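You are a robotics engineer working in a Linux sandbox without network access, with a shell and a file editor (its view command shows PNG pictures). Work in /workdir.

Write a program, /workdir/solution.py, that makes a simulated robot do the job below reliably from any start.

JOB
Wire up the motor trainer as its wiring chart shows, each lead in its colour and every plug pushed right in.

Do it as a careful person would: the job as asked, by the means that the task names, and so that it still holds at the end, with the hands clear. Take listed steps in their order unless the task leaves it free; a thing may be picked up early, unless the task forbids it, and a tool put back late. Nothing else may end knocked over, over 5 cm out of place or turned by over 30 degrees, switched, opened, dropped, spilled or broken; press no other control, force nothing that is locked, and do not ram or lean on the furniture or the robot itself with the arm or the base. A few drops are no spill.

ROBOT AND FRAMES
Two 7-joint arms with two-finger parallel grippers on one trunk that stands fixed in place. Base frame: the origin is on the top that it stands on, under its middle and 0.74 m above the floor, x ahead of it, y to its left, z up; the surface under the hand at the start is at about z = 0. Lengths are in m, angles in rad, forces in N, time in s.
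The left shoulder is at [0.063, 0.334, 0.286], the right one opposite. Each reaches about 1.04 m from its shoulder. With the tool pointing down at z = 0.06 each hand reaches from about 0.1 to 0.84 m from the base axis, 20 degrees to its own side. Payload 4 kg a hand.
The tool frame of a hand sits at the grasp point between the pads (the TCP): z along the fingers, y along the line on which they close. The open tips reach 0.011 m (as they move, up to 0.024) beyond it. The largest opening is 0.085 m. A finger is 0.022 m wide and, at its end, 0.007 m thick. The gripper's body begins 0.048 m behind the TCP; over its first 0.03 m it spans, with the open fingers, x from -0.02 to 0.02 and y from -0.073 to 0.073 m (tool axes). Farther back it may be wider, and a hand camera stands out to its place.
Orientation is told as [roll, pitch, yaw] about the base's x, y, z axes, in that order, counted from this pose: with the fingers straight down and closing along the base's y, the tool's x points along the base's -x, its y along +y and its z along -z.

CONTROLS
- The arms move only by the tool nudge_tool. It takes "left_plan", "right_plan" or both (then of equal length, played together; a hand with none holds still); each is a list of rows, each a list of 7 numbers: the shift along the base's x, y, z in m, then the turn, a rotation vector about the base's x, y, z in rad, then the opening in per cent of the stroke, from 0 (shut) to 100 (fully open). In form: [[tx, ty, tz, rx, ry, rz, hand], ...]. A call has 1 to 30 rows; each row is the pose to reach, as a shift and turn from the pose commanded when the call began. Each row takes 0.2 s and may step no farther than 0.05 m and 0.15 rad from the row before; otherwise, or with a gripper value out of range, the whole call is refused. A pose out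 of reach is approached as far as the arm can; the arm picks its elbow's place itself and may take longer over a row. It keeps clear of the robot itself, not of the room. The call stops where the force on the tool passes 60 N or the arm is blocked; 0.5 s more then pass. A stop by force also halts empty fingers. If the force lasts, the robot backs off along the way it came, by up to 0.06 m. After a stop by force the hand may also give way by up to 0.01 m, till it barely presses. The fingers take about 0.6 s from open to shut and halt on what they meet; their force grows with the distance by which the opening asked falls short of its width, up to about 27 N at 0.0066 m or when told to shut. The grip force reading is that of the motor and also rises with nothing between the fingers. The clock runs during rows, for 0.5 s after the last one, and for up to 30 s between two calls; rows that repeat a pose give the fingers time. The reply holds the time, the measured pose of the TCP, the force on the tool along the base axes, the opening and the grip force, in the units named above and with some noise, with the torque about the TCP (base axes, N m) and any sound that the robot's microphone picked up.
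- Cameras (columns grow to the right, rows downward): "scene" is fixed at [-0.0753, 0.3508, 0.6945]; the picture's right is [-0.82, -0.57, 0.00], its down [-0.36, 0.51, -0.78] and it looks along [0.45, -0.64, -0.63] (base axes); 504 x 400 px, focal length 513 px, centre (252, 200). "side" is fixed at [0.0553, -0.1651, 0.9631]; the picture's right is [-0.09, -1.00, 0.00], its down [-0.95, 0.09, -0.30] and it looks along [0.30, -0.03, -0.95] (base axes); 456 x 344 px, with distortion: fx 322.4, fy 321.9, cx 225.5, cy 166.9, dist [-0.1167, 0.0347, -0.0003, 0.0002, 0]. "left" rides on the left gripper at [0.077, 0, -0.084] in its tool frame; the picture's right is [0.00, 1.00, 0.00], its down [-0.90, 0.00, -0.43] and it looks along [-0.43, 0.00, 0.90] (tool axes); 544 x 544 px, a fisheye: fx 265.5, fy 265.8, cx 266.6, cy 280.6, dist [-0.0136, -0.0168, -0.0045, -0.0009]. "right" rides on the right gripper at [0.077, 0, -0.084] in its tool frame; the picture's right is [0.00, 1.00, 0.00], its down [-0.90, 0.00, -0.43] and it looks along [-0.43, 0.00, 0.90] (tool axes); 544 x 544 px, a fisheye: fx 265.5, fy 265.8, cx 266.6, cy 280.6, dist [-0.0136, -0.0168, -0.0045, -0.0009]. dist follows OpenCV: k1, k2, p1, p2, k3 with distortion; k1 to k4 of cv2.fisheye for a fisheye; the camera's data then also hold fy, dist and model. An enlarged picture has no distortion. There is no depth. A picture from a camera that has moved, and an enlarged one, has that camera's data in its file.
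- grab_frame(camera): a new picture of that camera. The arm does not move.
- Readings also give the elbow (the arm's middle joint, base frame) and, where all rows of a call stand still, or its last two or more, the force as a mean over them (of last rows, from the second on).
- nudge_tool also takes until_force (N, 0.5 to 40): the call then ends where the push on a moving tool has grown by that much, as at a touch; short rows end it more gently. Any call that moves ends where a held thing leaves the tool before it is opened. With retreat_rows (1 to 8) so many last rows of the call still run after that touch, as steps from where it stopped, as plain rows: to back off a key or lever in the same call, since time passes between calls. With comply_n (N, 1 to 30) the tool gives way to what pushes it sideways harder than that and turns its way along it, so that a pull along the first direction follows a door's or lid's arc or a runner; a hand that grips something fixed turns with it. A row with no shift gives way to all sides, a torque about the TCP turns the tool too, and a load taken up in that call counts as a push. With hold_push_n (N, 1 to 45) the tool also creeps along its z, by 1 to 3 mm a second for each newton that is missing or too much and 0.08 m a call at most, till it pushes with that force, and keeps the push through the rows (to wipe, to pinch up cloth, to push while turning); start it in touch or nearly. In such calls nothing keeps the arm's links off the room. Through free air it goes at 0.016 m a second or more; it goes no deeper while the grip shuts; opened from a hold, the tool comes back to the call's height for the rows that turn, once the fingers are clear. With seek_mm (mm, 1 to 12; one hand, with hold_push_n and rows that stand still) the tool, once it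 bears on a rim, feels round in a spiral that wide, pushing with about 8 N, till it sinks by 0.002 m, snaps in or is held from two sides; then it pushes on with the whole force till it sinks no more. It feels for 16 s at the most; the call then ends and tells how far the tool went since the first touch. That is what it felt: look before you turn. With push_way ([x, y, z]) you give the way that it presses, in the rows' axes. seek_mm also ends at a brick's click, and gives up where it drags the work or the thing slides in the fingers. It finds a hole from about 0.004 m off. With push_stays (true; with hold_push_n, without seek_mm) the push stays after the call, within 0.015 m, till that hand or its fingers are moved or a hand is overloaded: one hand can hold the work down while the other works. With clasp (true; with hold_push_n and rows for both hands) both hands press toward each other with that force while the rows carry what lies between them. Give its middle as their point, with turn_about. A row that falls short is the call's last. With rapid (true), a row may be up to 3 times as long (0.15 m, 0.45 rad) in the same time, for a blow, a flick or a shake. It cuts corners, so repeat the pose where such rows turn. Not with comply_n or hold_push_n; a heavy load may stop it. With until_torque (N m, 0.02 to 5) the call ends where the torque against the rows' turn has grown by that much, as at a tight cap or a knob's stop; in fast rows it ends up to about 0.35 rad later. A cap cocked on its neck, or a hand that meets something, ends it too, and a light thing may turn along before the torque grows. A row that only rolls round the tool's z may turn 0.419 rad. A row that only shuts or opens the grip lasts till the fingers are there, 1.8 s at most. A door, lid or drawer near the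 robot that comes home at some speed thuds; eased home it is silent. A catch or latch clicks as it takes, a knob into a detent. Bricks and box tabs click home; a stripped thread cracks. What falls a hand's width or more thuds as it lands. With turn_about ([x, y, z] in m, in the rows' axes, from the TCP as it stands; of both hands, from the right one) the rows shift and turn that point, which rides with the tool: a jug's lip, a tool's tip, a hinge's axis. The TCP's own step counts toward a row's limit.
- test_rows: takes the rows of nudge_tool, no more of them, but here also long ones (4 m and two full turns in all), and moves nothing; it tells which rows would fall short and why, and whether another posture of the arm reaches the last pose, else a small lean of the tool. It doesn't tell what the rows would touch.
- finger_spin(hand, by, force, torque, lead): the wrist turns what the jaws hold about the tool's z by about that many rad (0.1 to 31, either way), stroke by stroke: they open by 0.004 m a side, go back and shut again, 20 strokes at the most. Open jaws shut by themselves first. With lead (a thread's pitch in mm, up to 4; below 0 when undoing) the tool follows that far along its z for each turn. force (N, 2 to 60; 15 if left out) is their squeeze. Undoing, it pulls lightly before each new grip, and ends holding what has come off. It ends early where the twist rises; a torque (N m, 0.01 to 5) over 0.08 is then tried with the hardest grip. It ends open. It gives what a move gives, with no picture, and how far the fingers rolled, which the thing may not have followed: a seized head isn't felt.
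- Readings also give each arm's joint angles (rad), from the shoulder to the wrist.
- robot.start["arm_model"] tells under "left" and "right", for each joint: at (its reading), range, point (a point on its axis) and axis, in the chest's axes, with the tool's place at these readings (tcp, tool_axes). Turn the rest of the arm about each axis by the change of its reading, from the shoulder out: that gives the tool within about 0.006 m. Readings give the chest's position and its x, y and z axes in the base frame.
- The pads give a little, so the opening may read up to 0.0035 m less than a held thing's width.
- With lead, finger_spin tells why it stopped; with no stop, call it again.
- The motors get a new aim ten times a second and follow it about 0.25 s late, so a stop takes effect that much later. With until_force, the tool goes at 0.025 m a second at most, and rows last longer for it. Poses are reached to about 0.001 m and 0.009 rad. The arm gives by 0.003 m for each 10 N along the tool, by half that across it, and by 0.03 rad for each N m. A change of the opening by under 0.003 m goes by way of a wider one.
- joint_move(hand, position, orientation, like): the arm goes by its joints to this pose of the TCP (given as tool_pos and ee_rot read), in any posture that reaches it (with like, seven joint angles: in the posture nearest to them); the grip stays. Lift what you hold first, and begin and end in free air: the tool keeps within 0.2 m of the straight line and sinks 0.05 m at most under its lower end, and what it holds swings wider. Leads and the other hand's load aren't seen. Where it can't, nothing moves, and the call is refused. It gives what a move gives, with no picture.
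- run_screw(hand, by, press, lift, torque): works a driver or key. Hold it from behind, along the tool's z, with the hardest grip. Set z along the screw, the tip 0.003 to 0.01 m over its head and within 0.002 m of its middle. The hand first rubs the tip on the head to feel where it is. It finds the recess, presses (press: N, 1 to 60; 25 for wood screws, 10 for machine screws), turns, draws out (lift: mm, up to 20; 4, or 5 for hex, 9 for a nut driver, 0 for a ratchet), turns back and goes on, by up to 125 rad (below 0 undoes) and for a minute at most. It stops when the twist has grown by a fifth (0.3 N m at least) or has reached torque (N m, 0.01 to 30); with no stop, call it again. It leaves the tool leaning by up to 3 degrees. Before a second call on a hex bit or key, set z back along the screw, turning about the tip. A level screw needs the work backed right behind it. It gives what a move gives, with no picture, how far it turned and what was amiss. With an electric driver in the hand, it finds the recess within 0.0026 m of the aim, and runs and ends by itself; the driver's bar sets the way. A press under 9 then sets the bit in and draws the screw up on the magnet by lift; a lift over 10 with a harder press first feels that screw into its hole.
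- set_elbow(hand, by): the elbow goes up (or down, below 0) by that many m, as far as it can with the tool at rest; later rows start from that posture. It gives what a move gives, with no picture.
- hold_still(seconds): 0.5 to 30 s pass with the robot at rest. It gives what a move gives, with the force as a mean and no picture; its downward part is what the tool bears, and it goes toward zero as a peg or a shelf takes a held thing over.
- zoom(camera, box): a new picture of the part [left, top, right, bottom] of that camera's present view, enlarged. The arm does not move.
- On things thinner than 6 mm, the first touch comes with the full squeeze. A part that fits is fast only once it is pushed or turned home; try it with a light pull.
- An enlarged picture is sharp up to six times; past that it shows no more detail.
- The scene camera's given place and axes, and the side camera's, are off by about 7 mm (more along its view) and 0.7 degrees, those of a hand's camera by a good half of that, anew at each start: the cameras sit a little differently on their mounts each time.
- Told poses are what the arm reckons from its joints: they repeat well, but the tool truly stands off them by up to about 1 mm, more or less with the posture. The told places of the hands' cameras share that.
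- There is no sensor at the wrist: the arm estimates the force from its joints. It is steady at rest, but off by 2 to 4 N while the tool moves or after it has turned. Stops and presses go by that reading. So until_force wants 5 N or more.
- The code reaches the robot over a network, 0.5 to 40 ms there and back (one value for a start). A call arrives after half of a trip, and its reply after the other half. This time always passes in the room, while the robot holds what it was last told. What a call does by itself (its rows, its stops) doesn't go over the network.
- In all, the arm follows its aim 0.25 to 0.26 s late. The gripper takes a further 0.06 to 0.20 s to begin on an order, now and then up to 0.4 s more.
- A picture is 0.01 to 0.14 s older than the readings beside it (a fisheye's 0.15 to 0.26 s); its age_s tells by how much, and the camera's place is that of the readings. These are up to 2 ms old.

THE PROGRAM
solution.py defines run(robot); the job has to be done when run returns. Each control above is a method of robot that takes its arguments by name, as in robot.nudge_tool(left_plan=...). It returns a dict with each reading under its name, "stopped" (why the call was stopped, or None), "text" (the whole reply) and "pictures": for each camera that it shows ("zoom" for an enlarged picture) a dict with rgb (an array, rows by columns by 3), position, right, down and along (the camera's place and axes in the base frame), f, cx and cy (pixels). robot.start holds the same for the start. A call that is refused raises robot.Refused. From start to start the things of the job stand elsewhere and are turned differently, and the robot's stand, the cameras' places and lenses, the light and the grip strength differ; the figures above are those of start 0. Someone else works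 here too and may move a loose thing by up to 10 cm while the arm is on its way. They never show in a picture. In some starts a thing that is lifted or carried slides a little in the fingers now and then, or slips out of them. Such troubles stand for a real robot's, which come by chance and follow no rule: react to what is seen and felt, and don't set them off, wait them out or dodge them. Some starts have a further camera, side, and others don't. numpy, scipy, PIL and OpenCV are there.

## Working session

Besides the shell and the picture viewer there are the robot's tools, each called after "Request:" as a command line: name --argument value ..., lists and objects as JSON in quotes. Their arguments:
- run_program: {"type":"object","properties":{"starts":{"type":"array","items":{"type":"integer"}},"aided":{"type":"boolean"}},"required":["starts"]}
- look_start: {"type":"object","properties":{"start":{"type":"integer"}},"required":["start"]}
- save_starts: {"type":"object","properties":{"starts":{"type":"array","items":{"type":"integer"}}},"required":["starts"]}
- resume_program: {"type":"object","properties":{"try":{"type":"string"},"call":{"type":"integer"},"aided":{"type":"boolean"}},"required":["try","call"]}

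Start 0 reads:
t: 0.0
left_tool_pos: [0.4592, 0.0283, 0.3695]
left_ee_rot: [0.0, 0.0, 0.002]
left_wrist_force: [0.0, 0.0, 0.0]
left_torque: [0.0, 0.0, 0.0]
left_grip_width: 0.0851
left_gripper_force: 0.1
left_joint angles: [0.661, 0.457, 0.03, 1.063, -0.012, 1.621, 2.505]
left_elbow: [0.21, 0.22, 0.6632]
right_tool_pos: [0.3681, -0.3997, 0.3437]
right_ee_rot: [0.0, 0.0, 0.0]
right_wrist_force: [0.0, 0.0, 0.0]
right_torque: [0.0, 0.0, 0.0]
right_grip_width: 0.0851
right_gripper_force: 0.1
right_joint angles: [-0.037, 0.009, 0.194, 1.731, -0.002, 1.4, -2.911]
right_elbow: [0.0651, -0.3359, 0.7069]
chest position: [0.0, -0.0001, 0.2858]
chest axes: [[1.0, 0.0, 0.0], [0.0, 1.0, 0.0], [0.0, 0.0, 1.0]]
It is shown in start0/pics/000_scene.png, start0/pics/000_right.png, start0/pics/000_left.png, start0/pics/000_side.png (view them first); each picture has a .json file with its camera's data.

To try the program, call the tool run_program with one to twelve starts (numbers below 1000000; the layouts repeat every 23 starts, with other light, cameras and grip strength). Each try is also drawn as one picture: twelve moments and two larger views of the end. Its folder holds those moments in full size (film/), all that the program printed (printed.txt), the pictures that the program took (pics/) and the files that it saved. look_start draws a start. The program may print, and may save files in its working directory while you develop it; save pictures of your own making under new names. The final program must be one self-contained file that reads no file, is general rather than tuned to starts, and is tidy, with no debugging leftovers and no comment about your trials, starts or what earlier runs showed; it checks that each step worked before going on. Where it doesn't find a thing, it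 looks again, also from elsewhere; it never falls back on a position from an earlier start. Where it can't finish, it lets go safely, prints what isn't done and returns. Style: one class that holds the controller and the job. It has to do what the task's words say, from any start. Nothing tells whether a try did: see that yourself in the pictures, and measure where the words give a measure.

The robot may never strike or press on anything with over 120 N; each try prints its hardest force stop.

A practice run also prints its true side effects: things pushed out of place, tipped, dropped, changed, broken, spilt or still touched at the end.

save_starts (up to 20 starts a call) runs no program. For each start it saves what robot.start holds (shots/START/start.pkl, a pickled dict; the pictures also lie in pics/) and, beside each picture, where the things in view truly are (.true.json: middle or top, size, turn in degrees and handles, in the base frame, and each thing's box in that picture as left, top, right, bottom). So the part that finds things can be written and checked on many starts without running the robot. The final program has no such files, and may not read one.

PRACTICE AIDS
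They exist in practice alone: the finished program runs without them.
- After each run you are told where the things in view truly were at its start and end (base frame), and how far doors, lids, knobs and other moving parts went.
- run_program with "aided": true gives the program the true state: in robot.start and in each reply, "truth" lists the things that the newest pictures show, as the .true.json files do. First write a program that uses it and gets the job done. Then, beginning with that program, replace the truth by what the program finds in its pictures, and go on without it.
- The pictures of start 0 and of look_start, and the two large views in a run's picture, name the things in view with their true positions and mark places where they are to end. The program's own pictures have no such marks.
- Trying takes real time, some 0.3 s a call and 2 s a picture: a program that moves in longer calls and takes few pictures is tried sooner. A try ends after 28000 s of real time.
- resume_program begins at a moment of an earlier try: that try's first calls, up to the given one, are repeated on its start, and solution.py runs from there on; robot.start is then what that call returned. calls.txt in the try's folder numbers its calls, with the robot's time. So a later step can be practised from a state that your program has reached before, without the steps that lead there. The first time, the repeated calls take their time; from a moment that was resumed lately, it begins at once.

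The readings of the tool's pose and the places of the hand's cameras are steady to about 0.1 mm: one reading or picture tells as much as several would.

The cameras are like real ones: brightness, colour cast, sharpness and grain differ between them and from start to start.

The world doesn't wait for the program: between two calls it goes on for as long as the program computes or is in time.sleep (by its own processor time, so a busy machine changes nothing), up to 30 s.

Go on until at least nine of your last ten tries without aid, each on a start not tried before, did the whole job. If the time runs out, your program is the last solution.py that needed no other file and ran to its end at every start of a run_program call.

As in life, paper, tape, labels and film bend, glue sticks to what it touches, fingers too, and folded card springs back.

```bash
cd /workdir; ls -laR . | head -60; for f in start0/pics/*.json; do echo $f; cat $f; echo; done; nproc; free -g; python3 -c "import sys,cv2,scipy,numpy;print(sys.version,cv2.__version__,scipy.__version__,numpy.__version__)"
```

```text
.:
total 16
drwxr-xr-x  4 agent agent 4096 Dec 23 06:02 .
drwxr-xr-x 22 root  root  4096 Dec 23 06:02 ..
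drwxr-xr-x  2 agent agent 4096 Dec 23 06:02 pics
drwxr-xr-x  3 agent agent 4096 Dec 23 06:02 start0

./pics:
total 8
drwxr-xr-x 2 agent agent 4096 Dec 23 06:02 .
drwxr-xr-x 4 agent agent 4096 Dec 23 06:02 ..

./start0:
total 12
drwxr-xr-x 3 agent agent 4096 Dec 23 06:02 .
drwxr-xr-x 4 agent agent 4096 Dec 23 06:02 ..
drwxr-xr-x 2 agent agent 4096 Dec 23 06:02 pics

./start0/pics:
total 1376
drwxr-xr-x 2 agent agent   4096 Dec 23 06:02 .
drwxr-xr-x 3 agent agent   4096 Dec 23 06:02 ..
-rw-r--r-- 1 agent agent    275 Jan  1  1970 000_left.json
-rw-r--r-- 1 agent agent 358221 Jan  1  1970 000_left.png
-rw-r--r-- 1 agent agent    274 Jan  1  1970 000_right.json
-rw-r--r-- 1 agent agent 459195 Jan  1  1970 000_right.png
-rw-r--r-- 1 agent agent    196 Jan  1  1970 000_scene.json
-rw-r--r-- 1 agent agent 289274 Jan  1  1970 000_scene.png
-rw-r--r-- 1 agent agent    278 Jan  1  1970 000_side.json
-rw-r--r-- 1 agent agent 268873 Jan  1  1970 000_side.png
start0/pics/000_left.json
{"position": [0.3817, 0.0283, 0.4543], "right": [-0.0016, 1.0, -0.0001], "down": [0.9025, 0.0015, 0.4305], "along": [0.4305, 0.0006, -0.9025], "f": 265.5, "cx": 266.6, "cy": 280.6, "fy": 265.8, "dist": [-0.0136, -0.0168, -0.0045, -0.0009], "model": "fisheye", "age_s": 0.225}
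start0/pics/000_right.json
{"position": [0.2918, -0.4, 0.4284], "right": [0.0007, 1.0, -0.0004], "down": [0.9025, -0.0005, 0.4307], "along": [0.4307, -0.0007, -0.9025], "f": 265.5, "cx": 266.6, "cy": 280.6, "fy": 265.8, "dist": [-0.0136, -0.0168, -0.0045, -0.0009], "model": "fisheye", "age_s": 0.173}
start0/pics/000_scene.json
{"position": [-0.0753, 0.3508, 0.6945], "right": [-0.8213, -0.5705, 0.0], "down": [-0.357, 0.5139, -0.78], "along": [0.445, -0.6406, -0.6257], "f": 513.3, "cx": 252.0, "cy": 200.0, "age_s": 0.076}
start0/pics/000_side.json
{"position": [0.0553, -0.1651, 0.9631], "right": [-0.0902, -0.9959, 0.0], "down": [-0.9486, 0.086, -0.3047], "along": [0.3035, -0.0275, -0.9524], "f": 322.4, "cx": 225.5, "cy": 166.9, "fy": 321.9, "dist": [-0.1167, 0.0347, -0.0003, 0.0002, 0], "model": "radial", "age_s": 0.069}
2
               total        used        free      shared  buff/cache   available
Mem:               3           0           3           0           0           3
Swap:              0           0           0
3.13.15 (main, Aug  5 2026, 12:25:43) [GCC 15.3.0] 4.12.0 1.16.1 2.3.5
```

View /workdir/start0/pics/000_scene.png

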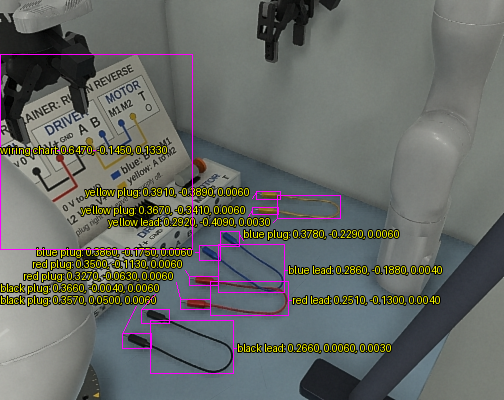

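View /workdir/start0/pics/000_left.png

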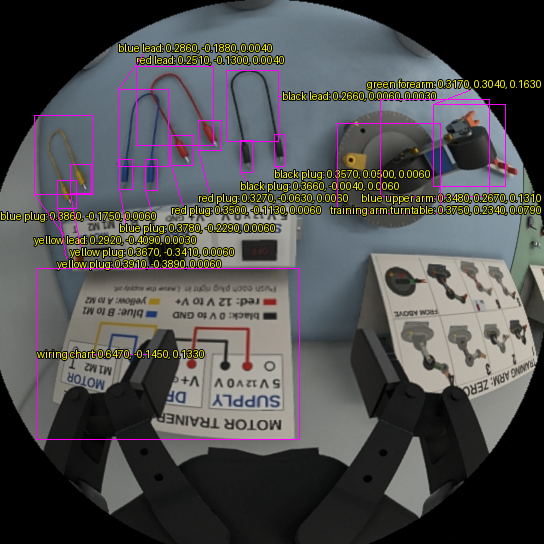

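View /workdir/start0/pics/000_right.png

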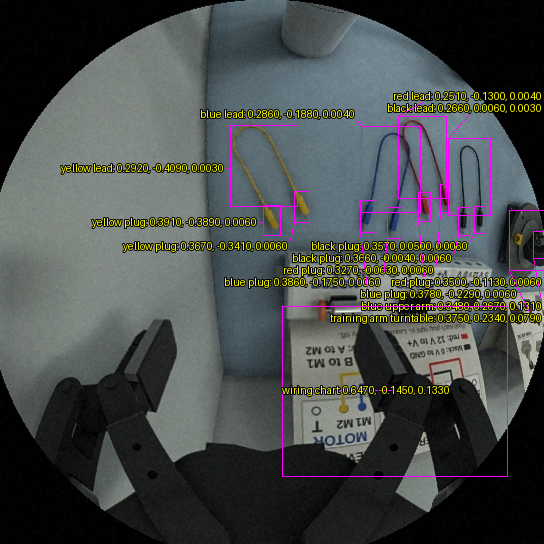

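View /workdir/start0/pics/000_side.png

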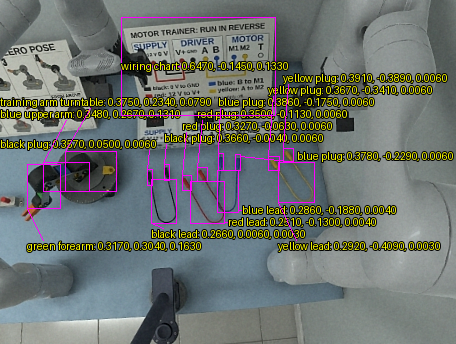

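Request:
save_starts --starts '[0,1,2,3,4,5,6,7,8,9,10,11]'

```text
shots/0: start.pkl, pics/000_scene.true.json, pics/000_right.true.json, pics/000_left.true.json, pics/000_side.true.json
shots/1: start.pkl, pics/000_scene.true.json, pics/000_right.true.json, pics/000_left.true.json, pics/000_side.true.json
shots/2: start.pkl, pics/000_scene.true.json, pics/000_right.true.json, pics/000_left.true.json, pics/000_side.true.json
shots/3: start.pkl, pics/000_scene.true.json, pics/000_right.true.json, pics/000_left.true.json, pics/000_side.true.json
shots/4: start.pkl, pics/000_scene.true.json, pics/000_right.true.json, pics/000_left.true.json, pics/000_side.true.json
shots/5: start.pkl, pics/000_scene.true.json, pics/000_right.true.json, pics/000_left.true.json, pics/000_side.true.json
shots/6: start.pkl, pics/000_scene.true.json, pics/000_right.true.json, pics/000_left.true.json, pics/000_side.true.json
shots/7: start.pkl, pics/000_scene.true.json, pics/000_right.true.json, pics/000_left.true.json, pics/000_side.true.json
shots/8: start.pkl, pics/000_scene.true.json, pics/000_right.true.json, pics/000_left.true.json, pics/000_side.true.json
shots/9: start.pkl, pics/000_scene.true.json, pics/000_right.true.json, pics/000_left.true.json, pics/000_side.true.json
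shots/10: start.pkl, pics/000_scene.true.json, pics/000_right.true.json, pics/000_left.true.json, pics/000_side.true.json
shots/11: start.pkl, pics/000_scene.true.json, pics/000_right.true.json, pics/000_left.true.json, pics/000_side.true.json
```

Request:
save_starts --starts '[12,13,14,15,16,17,18,19,20,21,22]'

```text
shots/12: start.pkl, pics/000_scene.true.json, pics/000_right.true.json, pics/000_left.true.json, pics/000_side.true.json
shots/13: start.pkl, pics/000_scene.true.json, pics/000_right.true.json, pics/000_left.true.json, pics/000_side.true.json
shots/14: start.pkl, pics/000_scene.true.json, pics/000_right.true.json, pics/000_left.true.json, pics/000_side.true.json
shots/15: start.pkl, pics/000_scene.true.json, pics/000_right.true.json, pics/000_left.true.json, pics/000_side.true.json
shots/16: start.pkl, pics/000_scene.true.json, pics/000_right.true.json, pics/000_left.true.json, pics/000_side.true.json
shots/17: start.pkl, pics/000_scene.true.json, pics/000_right.true.json, pics/000_left.true.json, pics/000_side.true.json
shots/18: start.pkl, pics/000_scene.true.json, pics/000_right.true.json, pics/000_left.true.json, pics/000_side.true.json
shots/19: start.pkl, pics/000_scene.true.json, pics/000_right.true.json, pics/000_left.true.json, pics/000_side.true.json
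shots/20: start.pkl, pics/000_scene.true.json, pics/000_right.true.json, pics/000_left.true.json, pics/000_side.true.json
shots/21: start.pkl, pics/000_scene.true.json, pics/000_right.true.json, pics/000_left.true.json, pics/000_side.true.json
shots/22: start.pkl, pics/000_scene.true.json, pics/000_right.true.json, pics/000_left.true.json, pics/000_side.true.json
```

```bash
cd /workdir; ls -R shots/0; cat shots/0/pics/000_side.true.json; echo; python3 -c "
import pickle
d=pickle.load(open('shots/0/start.pkl','rb'))
for k,v in d.items():
    if k=='pictures':
        for c,p in v.items(): print(c,{a:(b.shape if a=='rgb' else b) for a,b in p.items()})
    else: print(k,':',v)
"
```

```text
shots/0:
pics
start.pkl

shots/0/pics:
000_left.json
000_left.png
000_left.true.json
000_right.json
000_right.png
000_right.true.json
000_scene.json
000_scene.png
000_scene.true.json
000_side.json
000_side.png
000_side.true.json
{"time_s": 0.0, "things": [{"name": "black lead", "centre": [0.266, 0.006, 0.003], "corners": [[0.214, 0.017, 0.002], [0.221, -0.024, 0.002], [0.34, -0.008, 0.006], [0.33, 0.045, 0.006]], "top_z": 0.006, "box": [151, 179, 176, 223]}, {"name": "black plug", "centre": [0.357, 0.05, 0.006], "size": [0.012, 0.012, 0.054], "yaw": -80.0, "tilt": 90, "foot_top_z": [0.0, 0.012], "box": [147, 169, 152, 185]}, {"name": "black plug", "centre": [0.366, -0.004, 0.006], "size": [0.012, 0.012, 0.054], "yaw": -80.0, "tilt": 90, "foot_top_z": [0.0, 0.012], "box": [164, 164, 169, 180]}, {"name": "red lead", "centre": [0.251, -0.13, 0.004], "corners": [[0.197, -0.136, 0.005], [0.216, -0.17, 0.008], [0.325, -0.124, 0.006], [0.303, -0.074, 0.006]], "top_z": 0.008, "box": [190, 181, 224, 223]}, {"name": "red plug", "centre": [0.327, -0.063, 0.006], "size": [0.012, 0.012, 0.054], "yaw":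 -64.0, "tilt": 90, "foot_top_z": [0.0, 0.012], "box": [182, 175, 191, 190]}, {"name": "red plug", "centre": [0.35, -0.113, 0.006], "size": [0.012, 0.012, 0.054], "yaw": -65.0, "tilt": 90, "foot_top_z": [0.0, 0.012], "box": [197, 167, 207, 181]}, {"name": "blue lead", "centre": [0.286, -0.188, 0.004], "corners": [[0.232, -0.198, 0.002], [0.351, -0.224, 0.006], [0.359, -0.172, 0.006], [0.237, -0.163, 0.004]], "top_z": 0.006, "box": [217, 170, 238, 212]}, {"name": "blue plug", "centre": [0.386, -0.175, 0.006], "size": [0.012, 0.012, 0.054], "yaw": -97.0, "tilt": 90, "foot_top_z": [0.0, 0.012], "box": [218, 153, 223, 170]}, {"name": "blue plug", "centre": [0.378, -0.229, 0.006], "size": [0.012, 0.012, 0.054], "yaw": -100.0, "tilt": 90, "foot_top_z": [0.0, 0.012], "box": [235, 154, 240, 170]}, {"name": "yellow lead", "centre": [0.292, -0.409, 0.003], "corners": [[0.238, -0.416, 0.002], [0.257, -0.449, 0.002], [0.367, -0.401, 0.006], [0.343, -0.353, 0.006]], "top_z": 0.006, "box": [278, 162, 314, 202]}, {"name": "yellow plug", "centre": [0.367, -0.341, 0.006], "size": [0.012, 0.012, 0.054], "yaw": -63.0, "tilt": 90, "foot_top_z": [0.0, 0.012], "box": [268, 156, 279, 170]}, {"name": "yellow plug", "centre": [0.391, -0.389, 0.006], "size": [0.012, 0.012, 0.054], "yaw": -63.0, "tilt": 90, "foot_top_z": [0.0, 0.012], "box": [283, 148, 293, 162]}, {"name": "blue upper arm", "centre": [0.348, 0.267, 0.131], "moves": "turns", "axis": [0.77, 0.64, 0.0], "pivot": [0.375, 0.235, 0.092], "now": 43.0, "shut_open": [30.0, 120.0], "box": [43, 162, 89, 191]}, {"name": "training arm turntable", "centre": [0.375, 0.234, 0.079], "moves": "turns", "axis": [0.0, 0.0, 1.0], "pivot": [0.375, 0.235, 0.05], "now": 40.0, "shut_open": [-60.0, 60.0], "box": [65, 151, 116, 191]}, {"name": "green forearm",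 "centre": [0.317, 0.304, 0.163], "moves": "turns", "axis": [0.77, 0.64, 0.0], "pivot": [0.321, 0.299, 0.17], "now": -96.0, "shut_open": [-105.0, 20.0], "box": [27, 164, 60, 208]}, {"name": "wiring chart", "centre": [0.647, -0.145, 0.133], "size": [0.42, 0.183, 0.265], "yaw": -90.0, "tilt": 0, "foot_top_z": [0.0, 0.265], "box": [121, 17, 275, 115]}]}
stopped : None
text : t: 0.0
left_tool_pos: [0.4592, 0.0283, 0.3695]
left_ee_rot: [0.0, 0.0, 0.002]
left_wrist_force: [0.0, 0.0, 0.0]
left_torque: [0.0, 0.0, 0.0]
left_grip_width: 0.0851
left_gripper_force: 0.1
left_joint angles: [0.661, 0.457, 0.03, 1.063, -0.012, 1.621, 2.505]
left_elbow: [0.21, 0.22, 0.6632]
right_tool_pos: [0.3681, -0.3997, 0.3437]
right_ee_rot: [0.0, 0.0, 0.0]
right_wrist_force: [0.0, 0.0, 0.0]
right_torque: [0.0, 0.0, 0.0]
right_grip_width: 0.0851
right_gripper_force: 0.1
right_joint angles: [-0.037, 0.009, 0.194, 1.731, -0.002, 1.4, -2.911]
right_elbow: [0.0651, -0.3359, 0.7069]
chest position: [0.0, -0.0001, 0.2858]
chest axes: [[1.0, 0.0, 0.0], [0.0, 1.0, 0.0], [0.0, 0.0, 1.0]]
t : 0.0
left_tool_pos : [0.4592, 0.0283, 0.3695]
left_ee_rot : [0.0, 0.0, 0.002]
left_wrist_force : [0.0, 0.0, 0.0]
left_torque : [0.0, 0.0, 0.0]
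left_grip_width : 0.0851
left_gripper_force : 0.1
left_joint angles : [0.661, 0.457, 0.03, 1.063, -0.012, 1.621, 2.505]
left_elbow : [0.21, 0.22, 0.6632]
right_tool_pos : [0.3681, -0.3997, 0.3437]
right_ee_rot : [0.0, 0.0, 0.0]
right_wrist_force : [0.0, 0.0, 0.0]
right_torque : [0.0, 0.0, 0.0]
right_grip_width : 0.0851
right_gripper_force : 0.1
right_joint angles : [-0.037, 0.009, 0.194, 1.731, -0.002, 1.4, -2.911]
right_elbow : [0.0651, -0.3359, 0.7069]
chest position : [0.0, -0.0001, 0.2858]
chest axes : [[1.0, 0.0, 0.0], [0.0, 1.0, 0.0], [0.0, 0.0, 1.0]]
scene {'position': array([-0.0753,  0.3508,  0.6945]), 'right': array([-0.8213, -0.5705,  0.    ]), 'down': array([-0.357 ,  0.5139, -0.78  ]), 'along': array([ 0.445 , -0.6406, -0.6257]), 'f': 513.3, 'cx': 252.0, 'cy': 200.0, 'age_s': 0.076, 'rgb': (400, 504, 3)}
right {'position': array([ 0.2918, -0.4   ,  0.4284]), 'right': array([ 7.e-04,  1.e+00, -4.e-04]), 'down': array([ 9.025e-01, -5.000e-04,  4.307e-01]), 'along': array([ 4.307e-01, -7.000e-04, -9.025e-01]), 'f': 265.5, 'cx': 266.6, 'cy': 280.6, 'fy': 265.8, 'dist': array([-0.0136, -0.0168, -0.0045, -0.0009]), 'model': 'fisheye', 'age_s': 0.173, 'rgb': (544, 544, 3)}
left {'position': array([0.3817, 0.0283, 0.4543]), 'right': array([-1.6e-03,  1.0e+00, -1.0e-04]), 'down': array([0.9025, 0.0015, 0.4305]), 'along': array([ 4.305e-01,  6.000e-04, -9.025e-01]), 'f': 265.5, 'cx': 266.6, 'cy': 280.6, 'fy': 265.8, 'dist': array([-0.0136, -0.0168, -0.0045, -0.0009]), 'model': 'fisheye', 'age_s': 0.225, 'rgb': (544, 544, 3)}
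side {'position': array([ 0.0553, -0.1651,  0.9631]), 'right': array([-0.0902, -0.9959,  0.    ]), 'down': array([-0.9486,  0.086 , -0.3047]), 'along': array([ 0.3035, -0.0275, -0.9524]), 'f': 322.4, 'cx': 225.5, 'cy': 166.9, 'fy': 321.9, 'dist': array([-0.1167,  0.0347, -0.0003,  0.0002,  0.    ]), 'model': 'radial', 'age_s': 0.069, 'rgb': (344, 456, 3)}
arm_model : {'left': {'at': [0.66061, 0.4578, 0.02967, 1.06256, -0.01292, 1.62124, 2.50525], 'range': [[-3.05433, 3.05433], [-2.19911, 2.19911], [-3.05433, 3.05433], [0.03491, 2.53073], [-3.05433, 3.05433], [-2.04204, 2.04204], [-3.05433, 3.05433]], 'point': [[0.06, 0.33, -0.1283], [0.0633, 0.3342, 0.0], [0.1406, 0.2822, 0.1888], [0.2103, 0.22, 0.3774], [0.3741, 0.0915, 0.3878], [0.4592, 0.0286, 0.3932], [0.4591, 0.0285, 0.2257]], 'axis': [[0.0, 0.0, -1.0], [0.6136, 0.7896, 0.0], [0.349, -0.2712, 0.897], [0.5924, 0.8056, 0.0131], [0.8042, -0.5922, 0.0506], [0.5929, 0.8053, 0.0001], [0.0002, 0.0001, -1.0]], 'slides': [False, False, False, False, False, False, False], 'tcp': [0.4591, 0.0285, 0.0837], 'tool_axes': [[-1.0, -0.0017, -0.0002], [-0.0017, 1.0, 0.0001], [0.0002, 0.0001, -1.0]]}, 'right': {'at': [-0.03595, 0.00908, 0.19408, 1.73206, -0.00209, 1.4001, -2.91121], 'range': [[-3.05433, 3.05433], [-2.19911, 2.19911], [-3.05433, 3.05433], [0.03491, 2.53073], [-3.05433, 3.05433], [-2.04204, 2.04204], [-3.05433, 3.05433]], 'point': [[0.06, -0.33, -0.1283], [0.0598, -0.3354, 0.0], [0.0615, -0.3418, 0.2104], [0.0648, -0.3357, 0.4208], [0.2663, -0.3764, 0.3855], [0.3679, -0.4001, 0.3675], [0.3681, -0.3999, 0.2001]], 'axis': [[0.0, 0.0, 1.0], [0.036, 0.9994, 0.0], [-0.009, 0.0003, -1.0], [0.2281, 0.9736, -0.0017], [-0.9595, 0.2251, 0.1693], [0.2285, 0.9736, 0.0003], [-0.0005, -0.0002, 1.0]], 'slides': [False, False, False, False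, False, False, False], 'tcp': [0.3681, -0.3998, 0.058], 'tool_axes': [[-1.0, 0.0002, -0.0005], [0.0002, 1.0, 0.0002], [0.0005, 0.0002, -1.0]]}}
```

```bash
cd /workdir; mkdir -p v; cat > mont.py <<'E'
import sys,cv2,numpy as np
def mont(files,out,cols=3,scale=1.0,labels=None):
    ims=[cv2.imread(f) if isinstance(f,str) else f for f in files]
    ims=[cv2.resize(i,None,fx=scale,fy=scale,interpolation=cv2.INTER_AREA if scale<1 else cv2.INTER_CUBIC) for i in ims if i is not None]
    h=max(i.shape[0] for i in ims); w=max(i.shape[1] for i in ims)
    rows=(len(ims)+cols-1)//cols
    M=np.zeros((rows*h,cols*w,3),np.uint8)
    for k,i in enumerate(ims):
        r,c=divmod(k,cols); M[r*h:r*h+i.shape[0],c*w:c*w+i.shape[1]]=i
        if labels: cv2.putText(M,str(labels[k]),(c*w+4,r*h+18),0,0.6,(0,255,255),2)
    cv2.imwrite(out,M)
if __name__=='__main__':
    mont(sys.argv[4:],sys.argv[1],int(sys.argv[2]),float(sys.argv[3]),[f[-22:] for f in sys.argv[4:]])
E
python3 -c "
from mont import *
mont([f'shots/{i}/pics/000_side.png' for i in range(12)],'v/a.png',4,1,list(range(12)))
mont([f'shots/{i}/pics/000_side.png' for i in range(12,23)],'v/b.png',4,1,list(range(12,23)))
mont([f'shots/{i}/pics/000_scene.png' for i in range(12)],'v/c.png',4,1,list(range(12)))
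mont([f'shots/{i}/pics/000_left.png' for i in range(6)],'v/d.png',3,1,list(range(12)))
"
```

```text
(no output)
```

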